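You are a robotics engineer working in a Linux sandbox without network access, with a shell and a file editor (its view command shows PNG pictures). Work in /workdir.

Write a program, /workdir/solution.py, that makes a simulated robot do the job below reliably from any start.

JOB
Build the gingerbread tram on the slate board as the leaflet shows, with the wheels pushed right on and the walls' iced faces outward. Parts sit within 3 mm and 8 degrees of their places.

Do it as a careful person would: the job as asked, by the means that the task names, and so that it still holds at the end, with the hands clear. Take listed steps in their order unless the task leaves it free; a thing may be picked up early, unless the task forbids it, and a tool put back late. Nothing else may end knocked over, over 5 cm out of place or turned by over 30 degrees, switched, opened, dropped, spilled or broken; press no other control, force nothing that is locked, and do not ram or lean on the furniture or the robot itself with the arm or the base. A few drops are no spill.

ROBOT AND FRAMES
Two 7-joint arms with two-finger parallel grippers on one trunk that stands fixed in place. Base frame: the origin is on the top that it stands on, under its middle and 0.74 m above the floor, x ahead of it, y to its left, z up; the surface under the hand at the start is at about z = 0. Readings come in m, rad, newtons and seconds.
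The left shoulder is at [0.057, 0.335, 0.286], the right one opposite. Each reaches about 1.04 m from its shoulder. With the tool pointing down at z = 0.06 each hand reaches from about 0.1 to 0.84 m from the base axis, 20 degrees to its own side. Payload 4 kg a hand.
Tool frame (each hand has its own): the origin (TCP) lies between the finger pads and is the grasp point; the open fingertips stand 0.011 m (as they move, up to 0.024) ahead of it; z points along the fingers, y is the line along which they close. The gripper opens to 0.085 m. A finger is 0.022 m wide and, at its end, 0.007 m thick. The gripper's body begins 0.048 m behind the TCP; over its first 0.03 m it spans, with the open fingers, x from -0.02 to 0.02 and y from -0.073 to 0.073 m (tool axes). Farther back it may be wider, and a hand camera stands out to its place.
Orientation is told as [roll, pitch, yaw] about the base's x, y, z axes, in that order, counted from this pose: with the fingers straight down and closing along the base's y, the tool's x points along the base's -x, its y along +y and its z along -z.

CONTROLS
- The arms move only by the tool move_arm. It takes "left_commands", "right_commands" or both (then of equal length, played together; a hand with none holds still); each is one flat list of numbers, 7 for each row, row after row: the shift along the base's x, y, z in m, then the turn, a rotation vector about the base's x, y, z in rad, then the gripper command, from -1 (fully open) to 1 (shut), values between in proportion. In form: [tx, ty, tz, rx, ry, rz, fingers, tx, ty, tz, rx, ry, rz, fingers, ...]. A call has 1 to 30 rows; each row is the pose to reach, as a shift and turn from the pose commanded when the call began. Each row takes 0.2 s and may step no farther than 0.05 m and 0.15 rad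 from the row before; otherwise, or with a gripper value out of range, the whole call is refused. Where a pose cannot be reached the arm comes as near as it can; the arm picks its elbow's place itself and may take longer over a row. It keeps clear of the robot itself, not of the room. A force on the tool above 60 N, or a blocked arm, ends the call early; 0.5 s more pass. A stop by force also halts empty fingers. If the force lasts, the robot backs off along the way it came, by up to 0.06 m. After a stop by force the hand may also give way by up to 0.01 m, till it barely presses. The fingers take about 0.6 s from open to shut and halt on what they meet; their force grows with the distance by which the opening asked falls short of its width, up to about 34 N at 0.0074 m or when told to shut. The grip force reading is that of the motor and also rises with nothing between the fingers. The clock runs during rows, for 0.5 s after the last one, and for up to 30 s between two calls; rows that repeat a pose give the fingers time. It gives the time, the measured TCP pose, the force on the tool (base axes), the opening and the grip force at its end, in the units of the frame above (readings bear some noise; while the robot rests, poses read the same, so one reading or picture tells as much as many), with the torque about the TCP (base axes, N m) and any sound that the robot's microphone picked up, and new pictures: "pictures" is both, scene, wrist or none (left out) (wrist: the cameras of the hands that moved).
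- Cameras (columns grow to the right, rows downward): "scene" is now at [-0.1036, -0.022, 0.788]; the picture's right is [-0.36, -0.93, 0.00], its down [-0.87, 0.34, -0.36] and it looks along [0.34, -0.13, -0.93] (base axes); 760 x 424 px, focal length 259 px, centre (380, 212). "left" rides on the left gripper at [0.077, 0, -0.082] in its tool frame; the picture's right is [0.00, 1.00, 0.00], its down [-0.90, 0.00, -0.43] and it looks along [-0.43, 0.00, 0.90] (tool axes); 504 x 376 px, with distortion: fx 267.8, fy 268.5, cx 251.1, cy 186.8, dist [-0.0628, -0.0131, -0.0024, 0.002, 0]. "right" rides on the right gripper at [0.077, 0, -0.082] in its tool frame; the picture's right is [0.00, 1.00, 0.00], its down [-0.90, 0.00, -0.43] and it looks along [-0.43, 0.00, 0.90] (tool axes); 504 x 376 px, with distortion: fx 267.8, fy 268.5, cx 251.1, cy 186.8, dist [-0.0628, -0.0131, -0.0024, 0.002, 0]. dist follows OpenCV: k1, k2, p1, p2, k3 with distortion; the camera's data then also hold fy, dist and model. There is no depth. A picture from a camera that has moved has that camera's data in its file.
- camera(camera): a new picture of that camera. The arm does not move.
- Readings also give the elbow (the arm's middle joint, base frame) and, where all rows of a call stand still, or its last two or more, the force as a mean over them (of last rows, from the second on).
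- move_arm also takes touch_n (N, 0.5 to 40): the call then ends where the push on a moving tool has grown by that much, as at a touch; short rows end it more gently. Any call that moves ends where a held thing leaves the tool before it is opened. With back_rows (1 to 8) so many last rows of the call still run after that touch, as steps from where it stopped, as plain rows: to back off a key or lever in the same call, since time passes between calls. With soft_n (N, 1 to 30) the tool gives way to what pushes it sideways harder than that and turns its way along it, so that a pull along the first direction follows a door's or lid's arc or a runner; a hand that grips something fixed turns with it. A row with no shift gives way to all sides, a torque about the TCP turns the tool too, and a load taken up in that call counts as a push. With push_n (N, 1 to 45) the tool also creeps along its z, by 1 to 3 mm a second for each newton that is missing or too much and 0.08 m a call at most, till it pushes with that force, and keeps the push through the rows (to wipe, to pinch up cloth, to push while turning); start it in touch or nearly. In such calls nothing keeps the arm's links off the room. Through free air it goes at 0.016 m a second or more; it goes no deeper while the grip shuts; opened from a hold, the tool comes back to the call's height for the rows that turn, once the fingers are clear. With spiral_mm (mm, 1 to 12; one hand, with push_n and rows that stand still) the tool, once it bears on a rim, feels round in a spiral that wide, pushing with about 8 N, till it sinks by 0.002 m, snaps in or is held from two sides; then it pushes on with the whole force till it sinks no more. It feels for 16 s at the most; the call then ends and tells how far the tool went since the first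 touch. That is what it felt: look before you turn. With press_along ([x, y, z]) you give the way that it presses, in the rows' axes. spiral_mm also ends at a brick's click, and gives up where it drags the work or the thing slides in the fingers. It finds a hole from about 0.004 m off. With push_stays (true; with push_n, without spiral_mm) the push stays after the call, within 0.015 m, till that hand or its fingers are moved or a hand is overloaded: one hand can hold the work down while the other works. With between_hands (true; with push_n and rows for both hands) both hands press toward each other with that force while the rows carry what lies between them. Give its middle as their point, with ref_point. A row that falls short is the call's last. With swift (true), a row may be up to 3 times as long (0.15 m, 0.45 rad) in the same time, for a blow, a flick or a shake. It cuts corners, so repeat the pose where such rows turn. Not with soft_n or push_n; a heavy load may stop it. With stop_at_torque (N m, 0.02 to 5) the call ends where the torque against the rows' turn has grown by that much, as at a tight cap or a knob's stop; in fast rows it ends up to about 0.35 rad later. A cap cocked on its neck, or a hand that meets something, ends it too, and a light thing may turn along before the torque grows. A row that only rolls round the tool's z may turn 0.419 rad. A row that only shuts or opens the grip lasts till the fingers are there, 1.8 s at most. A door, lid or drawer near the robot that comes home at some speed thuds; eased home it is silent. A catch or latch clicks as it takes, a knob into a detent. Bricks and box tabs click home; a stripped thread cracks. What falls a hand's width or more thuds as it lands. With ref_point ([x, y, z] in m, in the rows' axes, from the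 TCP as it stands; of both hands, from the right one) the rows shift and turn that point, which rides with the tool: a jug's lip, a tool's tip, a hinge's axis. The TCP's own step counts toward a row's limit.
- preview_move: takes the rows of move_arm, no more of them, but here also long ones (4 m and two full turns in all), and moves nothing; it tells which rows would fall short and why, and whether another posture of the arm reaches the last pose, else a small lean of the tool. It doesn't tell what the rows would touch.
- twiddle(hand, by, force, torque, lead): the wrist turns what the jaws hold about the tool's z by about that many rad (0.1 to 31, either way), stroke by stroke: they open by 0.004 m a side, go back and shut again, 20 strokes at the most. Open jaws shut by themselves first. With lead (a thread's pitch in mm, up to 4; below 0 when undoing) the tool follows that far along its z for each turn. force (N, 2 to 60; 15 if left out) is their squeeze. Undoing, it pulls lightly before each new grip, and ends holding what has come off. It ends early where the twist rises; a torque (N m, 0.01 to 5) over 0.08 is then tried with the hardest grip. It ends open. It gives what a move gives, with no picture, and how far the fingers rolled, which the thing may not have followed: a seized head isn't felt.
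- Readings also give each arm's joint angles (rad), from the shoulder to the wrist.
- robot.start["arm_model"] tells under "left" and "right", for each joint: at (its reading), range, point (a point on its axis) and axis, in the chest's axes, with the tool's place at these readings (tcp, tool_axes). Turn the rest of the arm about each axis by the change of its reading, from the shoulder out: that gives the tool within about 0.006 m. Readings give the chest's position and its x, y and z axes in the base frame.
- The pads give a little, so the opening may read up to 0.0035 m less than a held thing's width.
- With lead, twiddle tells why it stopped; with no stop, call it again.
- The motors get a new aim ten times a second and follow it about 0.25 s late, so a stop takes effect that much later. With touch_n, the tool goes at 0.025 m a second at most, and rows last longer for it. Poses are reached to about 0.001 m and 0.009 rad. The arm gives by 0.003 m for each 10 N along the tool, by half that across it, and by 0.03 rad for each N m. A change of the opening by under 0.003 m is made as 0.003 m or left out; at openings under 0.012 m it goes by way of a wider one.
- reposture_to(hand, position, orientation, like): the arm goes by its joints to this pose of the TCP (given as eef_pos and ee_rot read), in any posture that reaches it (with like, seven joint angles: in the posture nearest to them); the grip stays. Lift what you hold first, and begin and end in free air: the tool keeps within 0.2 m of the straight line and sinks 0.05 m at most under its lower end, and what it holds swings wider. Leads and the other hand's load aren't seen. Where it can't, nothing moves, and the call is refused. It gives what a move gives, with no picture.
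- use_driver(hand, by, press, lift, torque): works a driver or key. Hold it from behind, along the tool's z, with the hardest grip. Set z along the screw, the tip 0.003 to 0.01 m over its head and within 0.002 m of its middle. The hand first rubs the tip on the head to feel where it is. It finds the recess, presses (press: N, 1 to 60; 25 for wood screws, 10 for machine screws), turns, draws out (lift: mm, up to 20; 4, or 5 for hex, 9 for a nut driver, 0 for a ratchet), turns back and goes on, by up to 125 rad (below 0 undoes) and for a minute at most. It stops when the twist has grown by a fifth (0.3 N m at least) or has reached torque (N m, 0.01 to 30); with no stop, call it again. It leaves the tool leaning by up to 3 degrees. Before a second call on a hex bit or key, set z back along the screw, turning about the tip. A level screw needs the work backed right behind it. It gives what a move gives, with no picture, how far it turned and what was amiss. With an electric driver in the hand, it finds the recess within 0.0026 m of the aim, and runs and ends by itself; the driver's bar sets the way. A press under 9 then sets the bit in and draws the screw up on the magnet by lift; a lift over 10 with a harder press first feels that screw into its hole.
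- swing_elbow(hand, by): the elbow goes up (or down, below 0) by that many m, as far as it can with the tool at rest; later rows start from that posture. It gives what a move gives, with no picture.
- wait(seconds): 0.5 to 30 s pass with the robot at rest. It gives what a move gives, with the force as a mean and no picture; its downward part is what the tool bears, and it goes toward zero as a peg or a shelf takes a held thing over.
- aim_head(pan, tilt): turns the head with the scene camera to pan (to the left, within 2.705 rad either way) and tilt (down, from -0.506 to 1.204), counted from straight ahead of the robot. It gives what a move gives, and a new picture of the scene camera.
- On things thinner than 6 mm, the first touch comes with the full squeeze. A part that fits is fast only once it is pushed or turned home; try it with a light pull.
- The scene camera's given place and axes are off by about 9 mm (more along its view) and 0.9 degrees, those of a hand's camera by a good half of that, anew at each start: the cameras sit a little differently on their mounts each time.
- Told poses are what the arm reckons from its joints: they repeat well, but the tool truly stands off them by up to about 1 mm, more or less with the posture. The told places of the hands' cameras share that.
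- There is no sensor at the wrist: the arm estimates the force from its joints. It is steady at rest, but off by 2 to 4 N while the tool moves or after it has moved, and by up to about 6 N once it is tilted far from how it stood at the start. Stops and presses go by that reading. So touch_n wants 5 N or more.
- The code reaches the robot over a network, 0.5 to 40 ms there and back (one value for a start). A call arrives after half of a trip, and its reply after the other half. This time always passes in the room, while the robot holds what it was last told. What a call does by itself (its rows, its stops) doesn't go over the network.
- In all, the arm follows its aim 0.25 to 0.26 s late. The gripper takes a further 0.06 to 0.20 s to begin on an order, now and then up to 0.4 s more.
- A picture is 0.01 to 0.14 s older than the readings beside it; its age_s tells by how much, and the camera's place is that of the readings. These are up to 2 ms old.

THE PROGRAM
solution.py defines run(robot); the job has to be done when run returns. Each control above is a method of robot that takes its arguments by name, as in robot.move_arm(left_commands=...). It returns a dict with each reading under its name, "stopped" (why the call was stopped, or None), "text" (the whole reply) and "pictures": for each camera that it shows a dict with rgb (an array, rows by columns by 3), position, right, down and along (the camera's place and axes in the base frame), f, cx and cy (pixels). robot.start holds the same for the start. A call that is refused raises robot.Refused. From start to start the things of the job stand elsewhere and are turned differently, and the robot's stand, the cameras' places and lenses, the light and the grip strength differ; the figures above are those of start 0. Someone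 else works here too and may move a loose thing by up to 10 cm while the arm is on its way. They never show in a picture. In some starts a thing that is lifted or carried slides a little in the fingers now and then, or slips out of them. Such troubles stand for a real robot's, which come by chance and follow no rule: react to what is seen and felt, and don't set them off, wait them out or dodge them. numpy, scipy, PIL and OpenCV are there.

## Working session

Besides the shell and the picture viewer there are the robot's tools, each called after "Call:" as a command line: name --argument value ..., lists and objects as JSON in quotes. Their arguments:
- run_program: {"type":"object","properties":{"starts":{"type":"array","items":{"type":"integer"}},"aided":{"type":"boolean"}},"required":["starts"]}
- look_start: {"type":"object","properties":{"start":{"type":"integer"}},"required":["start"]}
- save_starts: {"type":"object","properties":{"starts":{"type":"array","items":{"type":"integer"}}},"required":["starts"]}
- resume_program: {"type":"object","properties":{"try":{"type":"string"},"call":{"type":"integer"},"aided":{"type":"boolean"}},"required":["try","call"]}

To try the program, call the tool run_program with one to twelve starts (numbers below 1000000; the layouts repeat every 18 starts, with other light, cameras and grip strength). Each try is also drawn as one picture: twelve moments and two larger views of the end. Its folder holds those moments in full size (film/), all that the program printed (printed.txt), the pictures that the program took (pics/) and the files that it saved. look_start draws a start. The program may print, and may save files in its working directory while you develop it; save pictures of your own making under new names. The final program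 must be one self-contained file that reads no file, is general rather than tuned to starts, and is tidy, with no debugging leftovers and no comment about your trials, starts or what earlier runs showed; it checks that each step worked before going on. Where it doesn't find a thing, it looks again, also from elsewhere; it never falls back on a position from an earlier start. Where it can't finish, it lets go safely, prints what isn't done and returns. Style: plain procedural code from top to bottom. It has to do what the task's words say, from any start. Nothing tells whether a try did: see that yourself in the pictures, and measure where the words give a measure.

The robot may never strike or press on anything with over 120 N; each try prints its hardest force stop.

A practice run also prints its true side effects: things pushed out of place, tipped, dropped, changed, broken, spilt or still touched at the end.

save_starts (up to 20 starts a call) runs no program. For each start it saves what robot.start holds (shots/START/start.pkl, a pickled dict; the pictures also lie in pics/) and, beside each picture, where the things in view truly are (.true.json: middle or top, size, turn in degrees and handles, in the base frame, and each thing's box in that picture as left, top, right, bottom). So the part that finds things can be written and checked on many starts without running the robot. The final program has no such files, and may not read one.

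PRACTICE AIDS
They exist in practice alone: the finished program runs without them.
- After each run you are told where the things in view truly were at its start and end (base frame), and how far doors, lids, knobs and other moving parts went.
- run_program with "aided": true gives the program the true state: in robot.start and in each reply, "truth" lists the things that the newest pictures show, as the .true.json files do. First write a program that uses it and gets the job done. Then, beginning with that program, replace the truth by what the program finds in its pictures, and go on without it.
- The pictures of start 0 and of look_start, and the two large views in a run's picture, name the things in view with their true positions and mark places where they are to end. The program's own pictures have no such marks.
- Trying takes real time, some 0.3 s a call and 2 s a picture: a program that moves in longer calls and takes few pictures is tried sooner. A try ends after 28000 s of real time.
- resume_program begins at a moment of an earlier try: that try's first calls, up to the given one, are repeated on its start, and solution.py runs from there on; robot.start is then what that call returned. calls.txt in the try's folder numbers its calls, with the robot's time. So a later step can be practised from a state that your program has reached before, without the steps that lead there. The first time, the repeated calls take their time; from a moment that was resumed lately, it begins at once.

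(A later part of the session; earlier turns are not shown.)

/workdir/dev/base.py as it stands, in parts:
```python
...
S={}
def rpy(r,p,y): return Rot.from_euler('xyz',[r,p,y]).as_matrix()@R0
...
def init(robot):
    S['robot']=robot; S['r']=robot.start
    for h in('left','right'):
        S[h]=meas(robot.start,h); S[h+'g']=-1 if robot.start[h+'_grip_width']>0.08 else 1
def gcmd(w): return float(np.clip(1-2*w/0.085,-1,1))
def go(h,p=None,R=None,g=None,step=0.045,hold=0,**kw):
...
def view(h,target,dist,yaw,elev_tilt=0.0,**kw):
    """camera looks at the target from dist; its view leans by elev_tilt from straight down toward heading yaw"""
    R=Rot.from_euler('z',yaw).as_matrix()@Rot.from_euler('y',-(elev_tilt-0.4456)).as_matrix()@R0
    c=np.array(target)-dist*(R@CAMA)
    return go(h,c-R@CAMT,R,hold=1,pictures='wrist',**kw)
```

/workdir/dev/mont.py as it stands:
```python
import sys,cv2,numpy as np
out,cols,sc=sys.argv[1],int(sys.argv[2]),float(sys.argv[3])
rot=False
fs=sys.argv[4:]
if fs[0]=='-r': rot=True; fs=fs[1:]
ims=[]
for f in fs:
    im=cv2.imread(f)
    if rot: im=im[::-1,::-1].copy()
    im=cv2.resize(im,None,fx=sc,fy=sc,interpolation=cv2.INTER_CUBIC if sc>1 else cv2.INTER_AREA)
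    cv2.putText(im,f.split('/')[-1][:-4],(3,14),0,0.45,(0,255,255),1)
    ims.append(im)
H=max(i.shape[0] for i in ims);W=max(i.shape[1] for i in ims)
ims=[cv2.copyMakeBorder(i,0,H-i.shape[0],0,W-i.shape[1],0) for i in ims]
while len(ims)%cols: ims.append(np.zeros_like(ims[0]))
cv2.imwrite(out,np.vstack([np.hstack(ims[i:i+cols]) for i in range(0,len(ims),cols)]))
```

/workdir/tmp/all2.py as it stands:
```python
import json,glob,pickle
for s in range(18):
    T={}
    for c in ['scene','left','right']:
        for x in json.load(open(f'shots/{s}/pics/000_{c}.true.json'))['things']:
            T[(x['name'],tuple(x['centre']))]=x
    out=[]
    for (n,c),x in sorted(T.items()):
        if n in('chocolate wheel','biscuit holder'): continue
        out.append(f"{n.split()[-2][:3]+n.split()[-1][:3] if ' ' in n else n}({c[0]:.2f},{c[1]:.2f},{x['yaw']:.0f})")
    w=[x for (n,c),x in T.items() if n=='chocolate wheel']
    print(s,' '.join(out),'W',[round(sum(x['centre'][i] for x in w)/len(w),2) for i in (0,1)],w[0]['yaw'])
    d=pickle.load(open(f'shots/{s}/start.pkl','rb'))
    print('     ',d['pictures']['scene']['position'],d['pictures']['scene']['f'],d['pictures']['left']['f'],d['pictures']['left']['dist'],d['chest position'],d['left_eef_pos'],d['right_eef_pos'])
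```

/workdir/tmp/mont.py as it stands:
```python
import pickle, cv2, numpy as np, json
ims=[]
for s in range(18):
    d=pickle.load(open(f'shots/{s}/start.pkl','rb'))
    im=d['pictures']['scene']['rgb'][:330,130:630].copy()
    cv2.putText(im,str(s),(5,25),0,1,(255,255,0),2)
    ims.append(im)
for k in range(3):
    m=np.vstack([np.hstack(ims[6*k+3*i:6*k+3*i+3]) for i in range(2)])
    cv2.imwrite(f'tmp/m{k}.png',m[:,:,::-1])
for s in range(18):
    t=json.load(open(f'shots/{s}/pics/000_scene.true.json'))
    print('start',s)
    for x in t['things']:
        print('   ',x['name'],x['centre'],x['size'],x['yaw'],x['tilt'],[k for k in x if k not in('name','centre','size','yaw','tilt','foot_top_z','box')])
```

View /workdir/tmp/a.png

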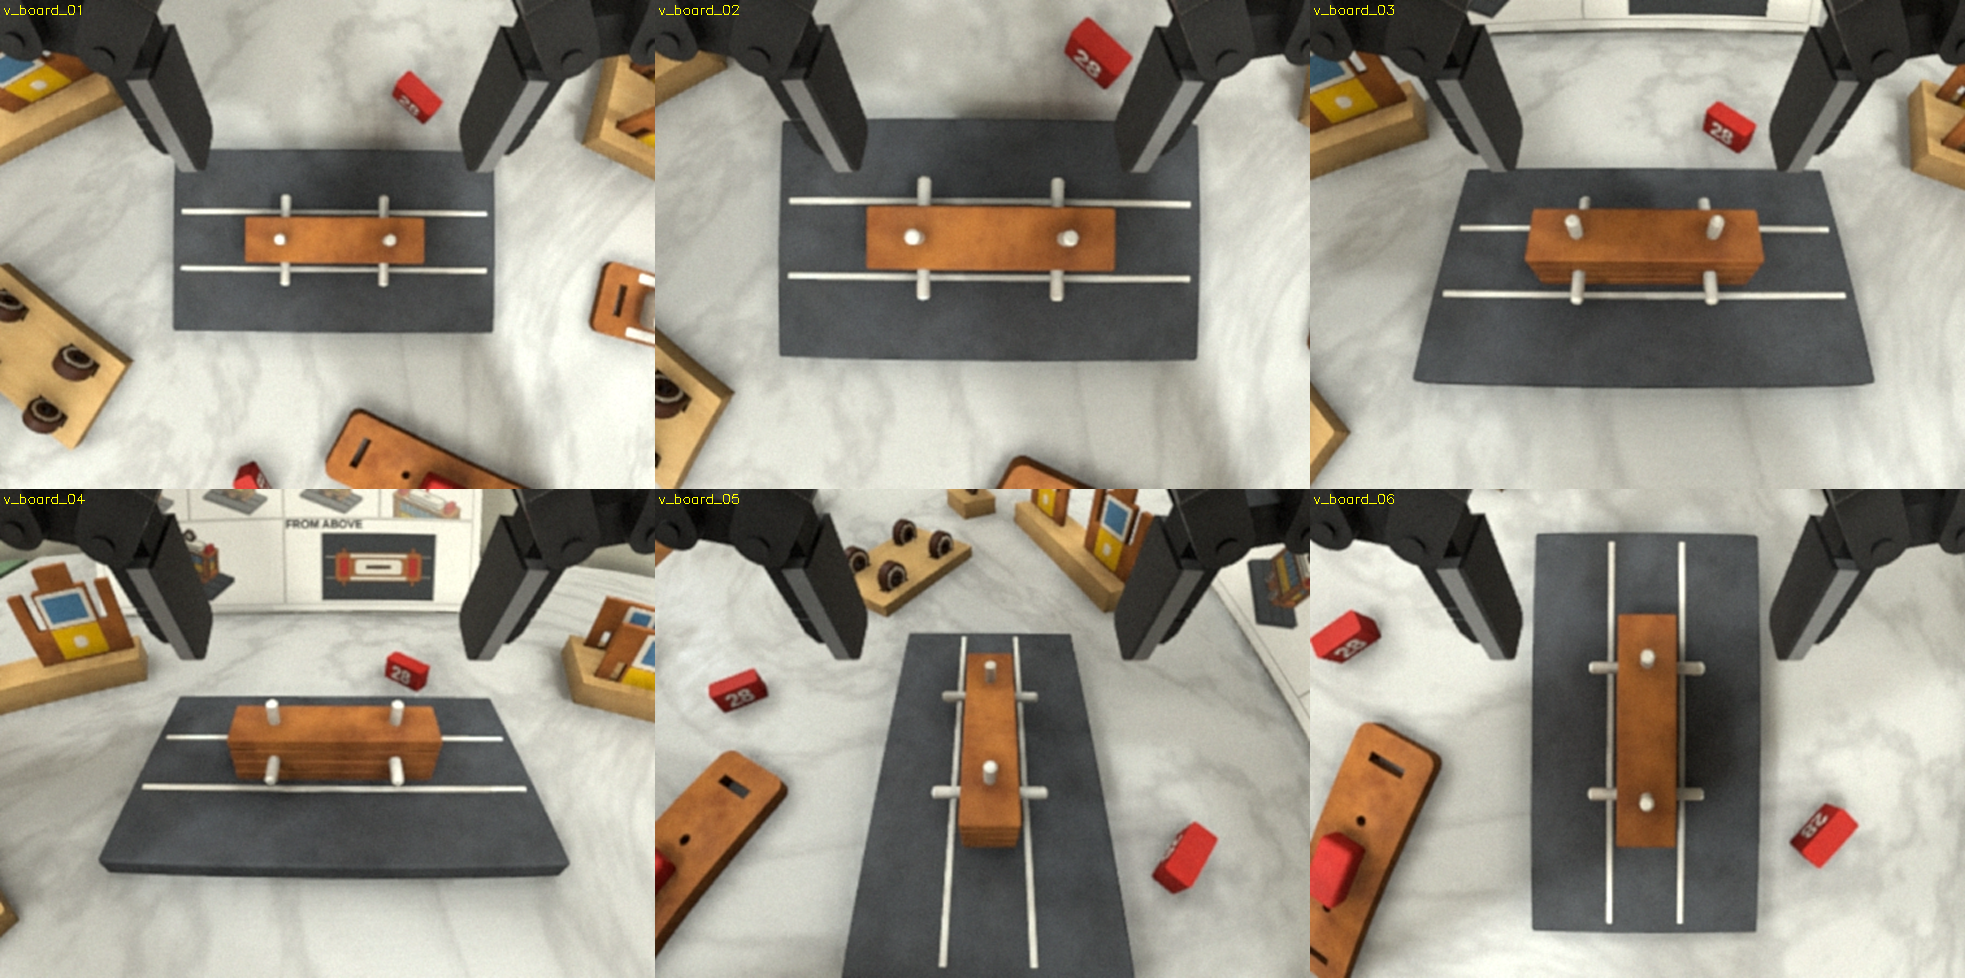

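View /workdir/tmp/b.png

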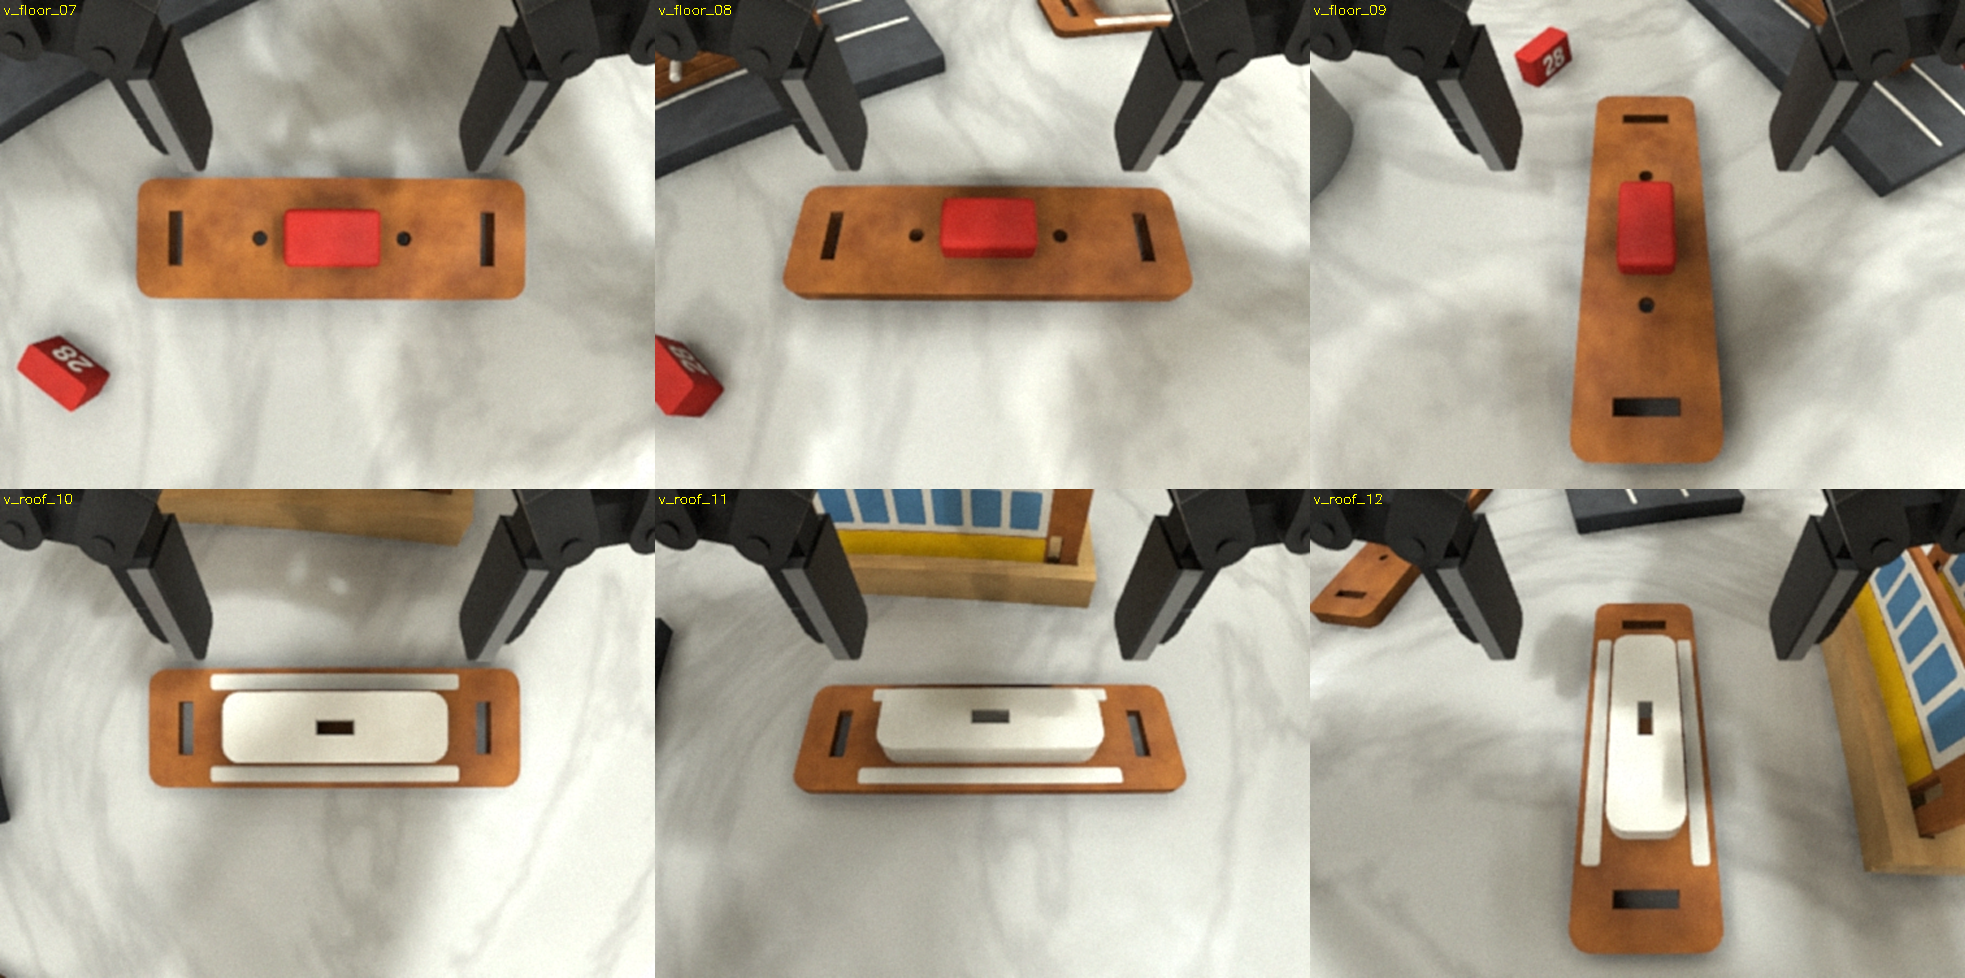

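View /workdir/tmp/c.png

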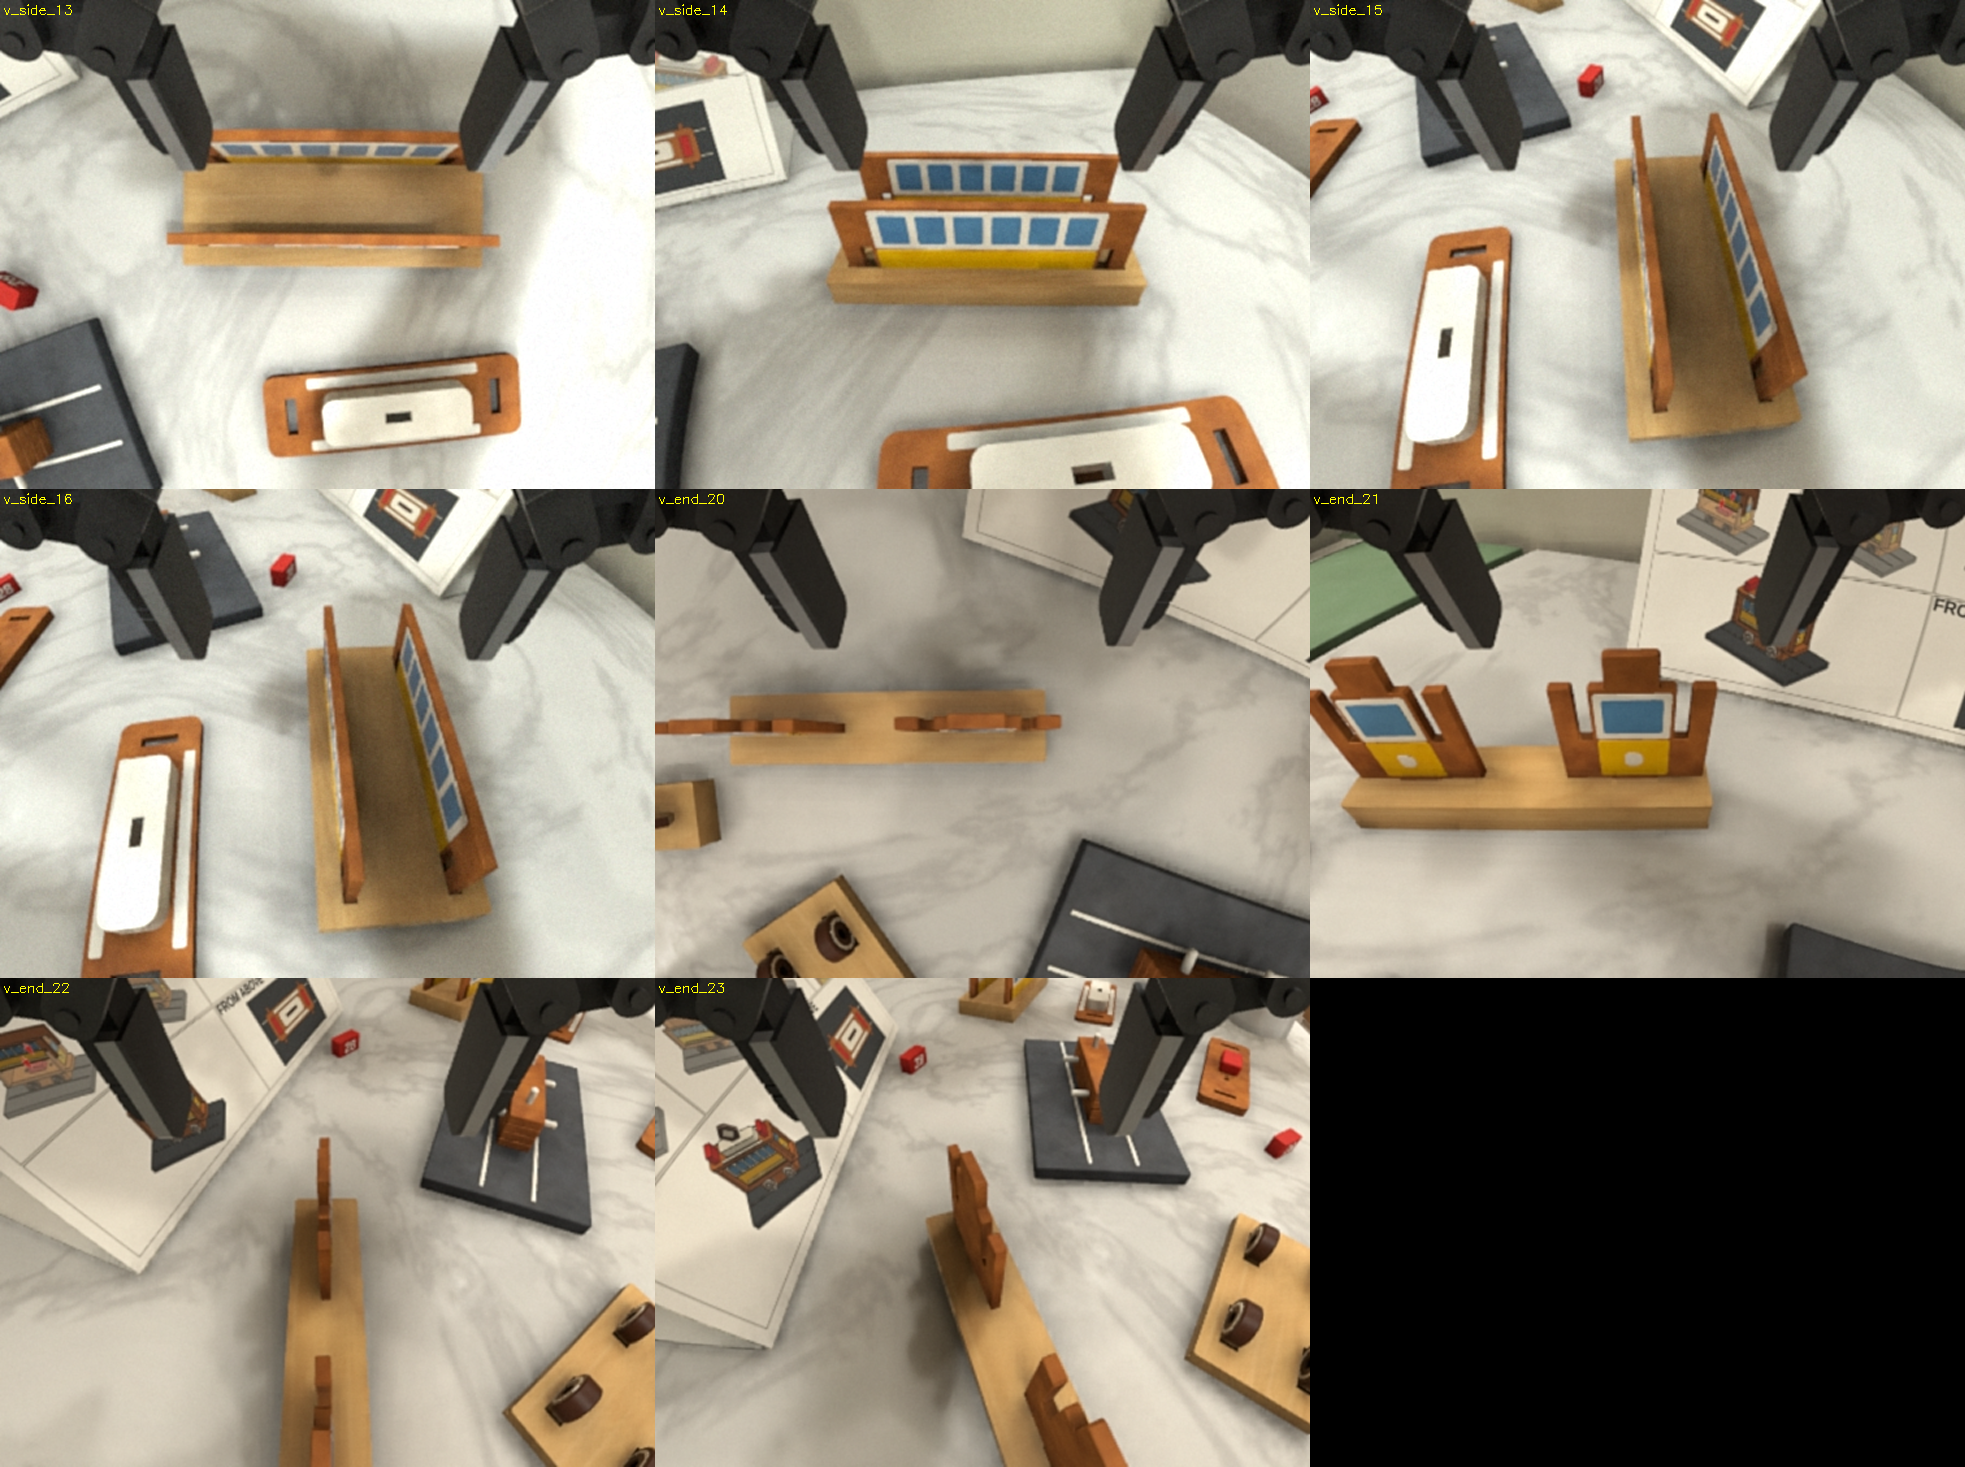

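View /workdir/tmp/d.png

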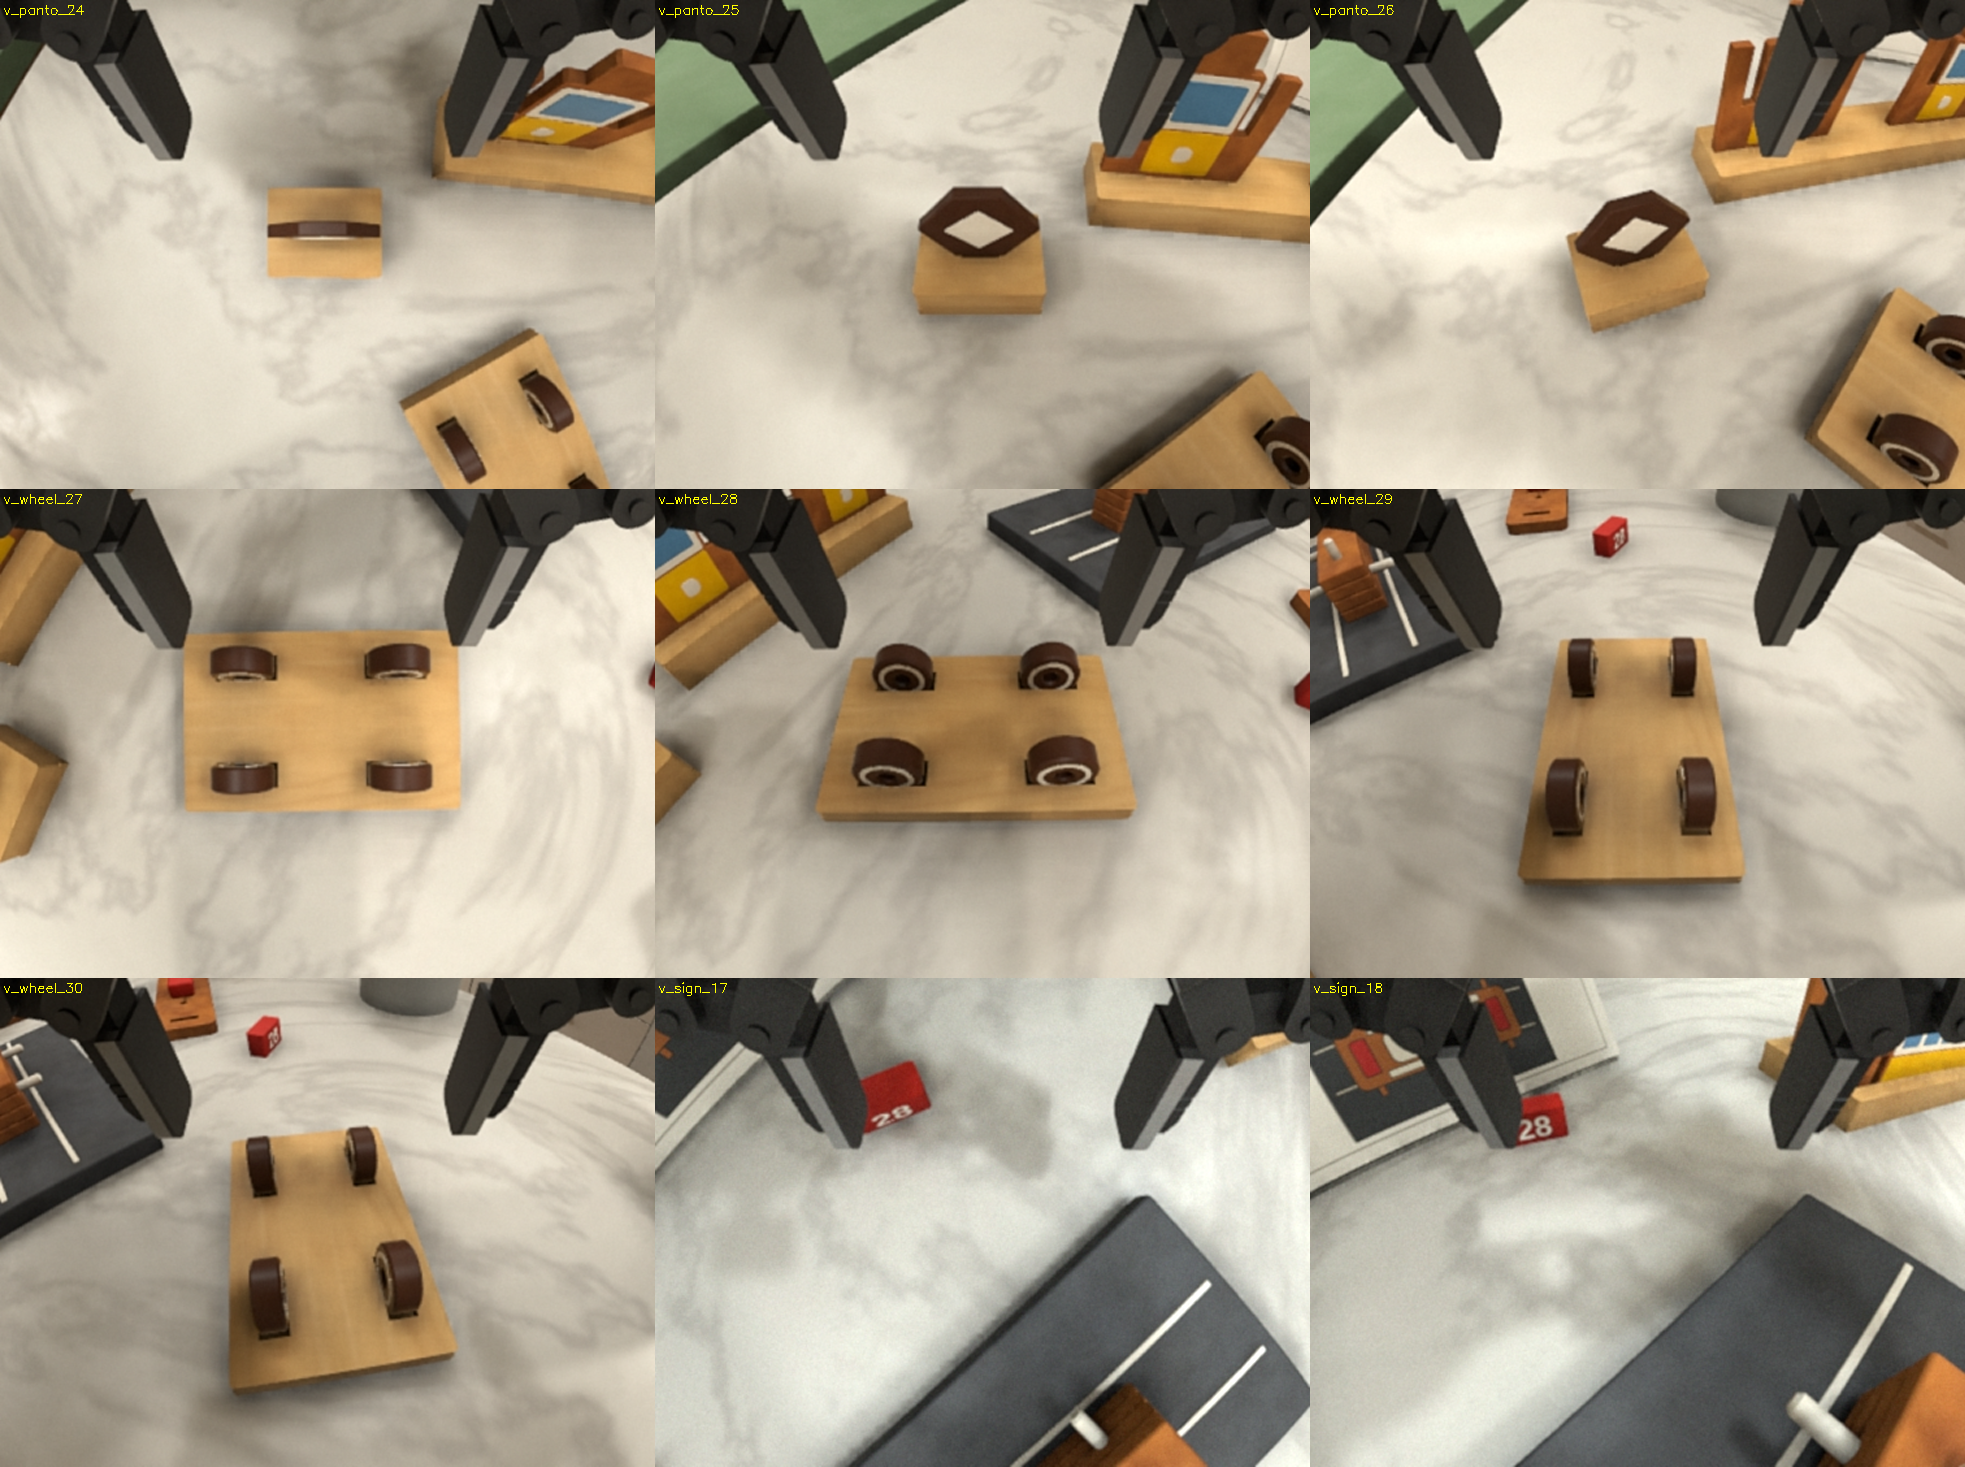

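```bash
cd /workdir
cat dev/base.py > solution.py; cat >> solution.py <<'E'
def run(robot):
    init(robot)
    T={}
    for t in robot.start['truth']: T.setdefault(t['name'],[]).append(t)
    def save(name,p):
        S['n']=S.get('n',0)+1
        p=dict(p); p['r']={k:v for k,v in S['r'].items() if k!='pictures'}
        cv2.imwrite('v_%s_%02d.png'%(name,S['n']),p['rgb'][:,:,::-1])
        pickle.dump(p,open('v_%s_%02d.pkl'%(name,S['n']),'wb'))
    def P(n,i=0): t=T[n][i]; return np.array(t['centre']),np.radians(t['yaw'])
    def show(h,name,c,y,z,pre,low):
        o='left' if h=='right' else 'right'
        sg=1 if h=='left' else -1
        go(o,[0.35,-sg*0.35,0.3],rpy(0,0,0))
        go(h,[c[0],c[1],0.2],rpy(0,0,y),g=gcmd(pre))
        r=go(h,[c[0],c[1],z+0.04],hold=1,pictures='wrist'); save(name,r['pictures'][h])
        r=go(h,[c[0],c[1],z],step=0.01,hold=1,pictures='wrist'); save(name,r['pictures'][h])
        r=go(h,g=1,hold=3,pictures='wrist'); save(name,r['pictures'][h])
        print(name,r[h+'_grip_width'],r[h+'_finger_force'],r[h+'_ft_force'])
        r=go(h,[c[0],c[1],z+0.04],step=0.01,hold=1,pictures='wrist'); save(name,r['pictures'][h])
        print(name,r[h+'_grip_width'],r[h+'_finger_force'],r[h+'_ft_force'])
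        go(h,[c[0],c[1],0.3])
        Q=np.array([0.33,0,0.3])
        go(h,Q+[0,sg*0.05,0],rpy(0,0,sg*1.57))
        Q=Q+[0,sg*0.05,-low]
        for d,yaw,tilt in [(0.17,0,1.57),(0.17,0,1.9),(0.18,-0.5,1.4)]:
            r=view(o,Q,d,sg*(1.57+yaw),tilt); save(name,r['pictures'][o])
        go(o,[0.35,-sg*0.35,0.3],rpy(0,0,0))
        go(h,[c[0],c[1],0.3],rpy(0,0,y))
        go(h,[c[0],c[1],z+0.03])
        r=go(h,[c[0],c[1],z],step=0.005,touch_n=8)
        print('back',r['stopped'],r[h+'_eef_pos'],r[h+'_ft_force'])
        go(h,g=gcmd(pre),hold=2)
        go(h,[c[0],c[1],0.25])
    c,y=P('gingerbread end wall',1); show('left','end',c,y+np.pi,0.098,0.03,0.045)
    c,y=P('chocolate pantograph',0); show('left','panto',c,y+np.pi,0.056,0.03,0.025)
    c,y=P('chocolate wheel',1); show('left','wheel',c,y+np.pi/2,0.037,0.05,0.017)
    c,y=P('gingerbread side wall',0); show('right','side',c,y,0.064,0.03,0.03)
    c,y=P('marzipan sign',0); show('right','sign',c,y-np.pi/2,0.027,0.06,0.018)
E
```

```text
(no output)
```

Call:
run_program --starts '[15]' --aided true

```text
start 15: the program ran to its end; ended at 176 s after 85 calls; force stops 0; side effects: none; picture: runs/005_start15/film.png
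truly, at the start (base frame, m): slate board middle [0.362, -0.038, 0.03], turned -85.0 degrees; chocolate wheel middle [0.25, 0.225, 0.02], turned -120.0 degrees; chocolate wheel middle [0.293, 0.2, 0.02], turned -120.0 degrees; chocolate wheel middle [0.215, 0.164, 0.02], turned -120.0 degrees; chocolate wheel middle [0.259, 0.14, 0.02], turned -120.0 degrees; gingerbread floor middle [0.184, -0.136, 0.012], turned -112.0 degrees; gingerbread end wall middle [0.401, 0.283, 0.053], turned -64.0 degrees; gingerbread end wall middle [0.455, 0.176, 0.053], turned -64.0 degrees; gingerbread side wall middle [0.444, -0.32, 0.036], turned -105.0 degrees; gingerbread side wall middle [0.495, -0.333, 0.036], turned -105.0 degrees; gingerbread roof middle [0.325, -0.331, 0.01], turned -100.0 degrees; marzipan sign middle [0.174, 0.004, 0.009], turned 34.0 degrees; marzipan sign middle [0.471, -0.089, 0.009], turned 51.0 degrees; chocolate pantograph middle [0.307, 0.343, 0.033], turned -58.0 degrees; biscuit holder middle [0.428, 0.229, 0.011], turned -64.0 degrees; leaflet middle [0.681, 0.042, 0.133], turned -85.0 degrees
truly, at the end (base frame, m): slate board middle [0.362, -0.038, 0.03], turned -85.0 degrees; chocolate wheel middle [0.25, 0.225, 0.02], turned -120.0 degrees; chocolate wheel middle [0.293, 0.198, 0.019], turned -120.0 degrees; chocolate wheel middle [0.215, 0.164, 0.02], turned -120.0 degrees; chocolate wheel middle [0.259, 0.14, 0.02], turned -120.0 degrees; gingerbread floor middle [0.184, -0.136, 0.012], turned -112.0 degrees; gingerbread end wall middle [0.402, 0.283, 0.053], turned -64.0 degrees; gingerbread end wall middle [0.455, 0.175, 0.053], turned -64.0 degrees; gingerbread side wall middle [0.445, -0.32, 0.036], turned -105.0 degrees;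 gingerbread side wall middle [0.495, -0.333, 0.036], turned -105.0 degrees; gingerbread roof middle [0.325, -0.331, 0.01], turned -100.0 degrees; marzipan sign middle [0.175, 0.004, 0.009], turned 34.0 degrees; marzipan sign middle [0.471, -0.089, 0.009], turned 51.0 degrees; chocolate pantograph middle [0.307, 0.343, 0.033], turned -58.0 degrees; biscuit holder middle [0.307, 0.343, 0.01], turned -58.0 degrees; biscuit holder middle [0.255, 0.182, 0.006], turned -120.0 degrees
end 0.0056 26.5 [1.3, 1.8, 1.0]
end 0.0056 26.2 [-1.1, -0.3, -2.9]
  !! right stopped None err [ 0.0239 -0.0088 -0.0248] 0.5246072977693902 F [5.2, 0.4, 0.4]
  !! right stopped None err [-0.0247  0.3209 -0.0225] 1.79537275136324 F [4.6, -0.1, 1.0]
back None [0.4551, 0.1754, 0.0977] [0.8, 1.2, 1.2]
  !! right stopped None err [-0.0028  0.0299 -0.0023] 0.16679571576578492 F [0.6, -2.0, -1.1]
panto 0.0056 25.8 [0.7, -0.2, 0.7]
panto 0.0056 25.6 [-0.3, -1.8, -0.5]
  !! right stopped None err [ 0.02   -0.0078 -0.019 ] 0.4074087320154956 F [5.1, -1.3, 0.3]
back None [0.3075, 0.3431, 0.056] [0.6, 1.0, 0.2]
wheel 0.0255 27.9 [1.4, 0.1, 1.7]
wheel 0.0255 27.0 [0.4, 0.4, -0.4]
  !! left stopped stopped in row 7 (left hand): the force on the tool changed by as much as was asked; the commanded pose now lies on the row's line, as far along as the tool got err [0.0006 0.0008 0.005 ] 0.004685208223069375 F [1.0, 0.8, -1.0]
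back stopped in row 7 (left hand): the force on the tool changed by as much as was asked; the commanded pose now lies on the row's line, as far along as the tool got [0.2936, 0.2008, 0.042] [1.0, 0.8, -1.0]
side 0.0056 25.6 [0.9, -1.1, 0.8]
side 0.0056 26.2 [0.3, -1.9, -1.4]
  !! left stopped None err [ 0.0217  0.0067 -0.0211] 0.4609153785964042 F [-3.2, -0.3, -2.5]
  !! left stopped None err [-0.0029 -0.0268 -0.0011] 0.1461929169173618 F [-0.1, -0.7, 0.0]
back None [0.4446, -0.3195, 0.0643] [0.5, -0.9, -0.3]
  !! left stopped None err [-0.0033 -0.026  -0.0011] 0.14746078875503849 F [-0.1, -0.7, -0.4]
sign 0.0305 28.3 [1.3, -2.1, 1.0]
sign 0.0305 28.0 [0.6, -1.3, -0.7]
back None [0.1743, 0.0043, 0.0272] [0.8, -0.3, 0.1]
```

```bash
cd /workdir; R=runs/005_start15; ls $R/v_*.png | tr '\n' ' '; python3 dev/mont.py tmp/a.png 5 0.78 -r $R/v_*_0[134567].png $R/v_*_{08,10,11,12,13,15,17,18,19,22,24,25,26,27,29,31,32,33,34}.png
```

```text
runs/005_start15/v_end_01.png runs/005_start15/v_end_02.png runs/005_start15/v_end_03.png runs/005_start15/v_end_04.png runs/005_start15/v_end_05.png runs/005_start15/v_end_06.png runs/005_start15/v_end_07.png runs/005_start15/v_panto_08.png runs/005_start15/v_panto_09.png runs/005_start15/v_panto_10.png runs/005_start15/v_panto_11.png runs/005_start15/v_panto_12.png runs/005_start15/v_panto_13.png runs/005_start15/v_panto_14.png runs/005_start15/v_side_22.png runs/005_start15/v_side_23.png runs/005_start15/v_side_24.png runs/005_start15/v_side_25.png runs/005_start15/v_side_26.png runs/005_start15/v_side_27.png runs/005_start15/v_side_28.png runs/005_start15/v_sign_29.png runs/005_start15/v_sign_30.png runs/005_start15/v_sign_31.png runs/005_start15/v_sign_32.png runs/005_start15/v_sign_33.png runs/005_start15/v_sign_34.png runs/005_start15/v_sign_35.png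 runs/005_start15/v_wheel_15.png runs/005_start15/v_wheel_16.png runs/005_start15/v_wheel_17.png runs/005_start15/v_wheel_18.png runs/005_start15/v_wheel_19.png runs/005_start15/v_wheel_20.png runs/005_start15/v_wheel_21.png 
```

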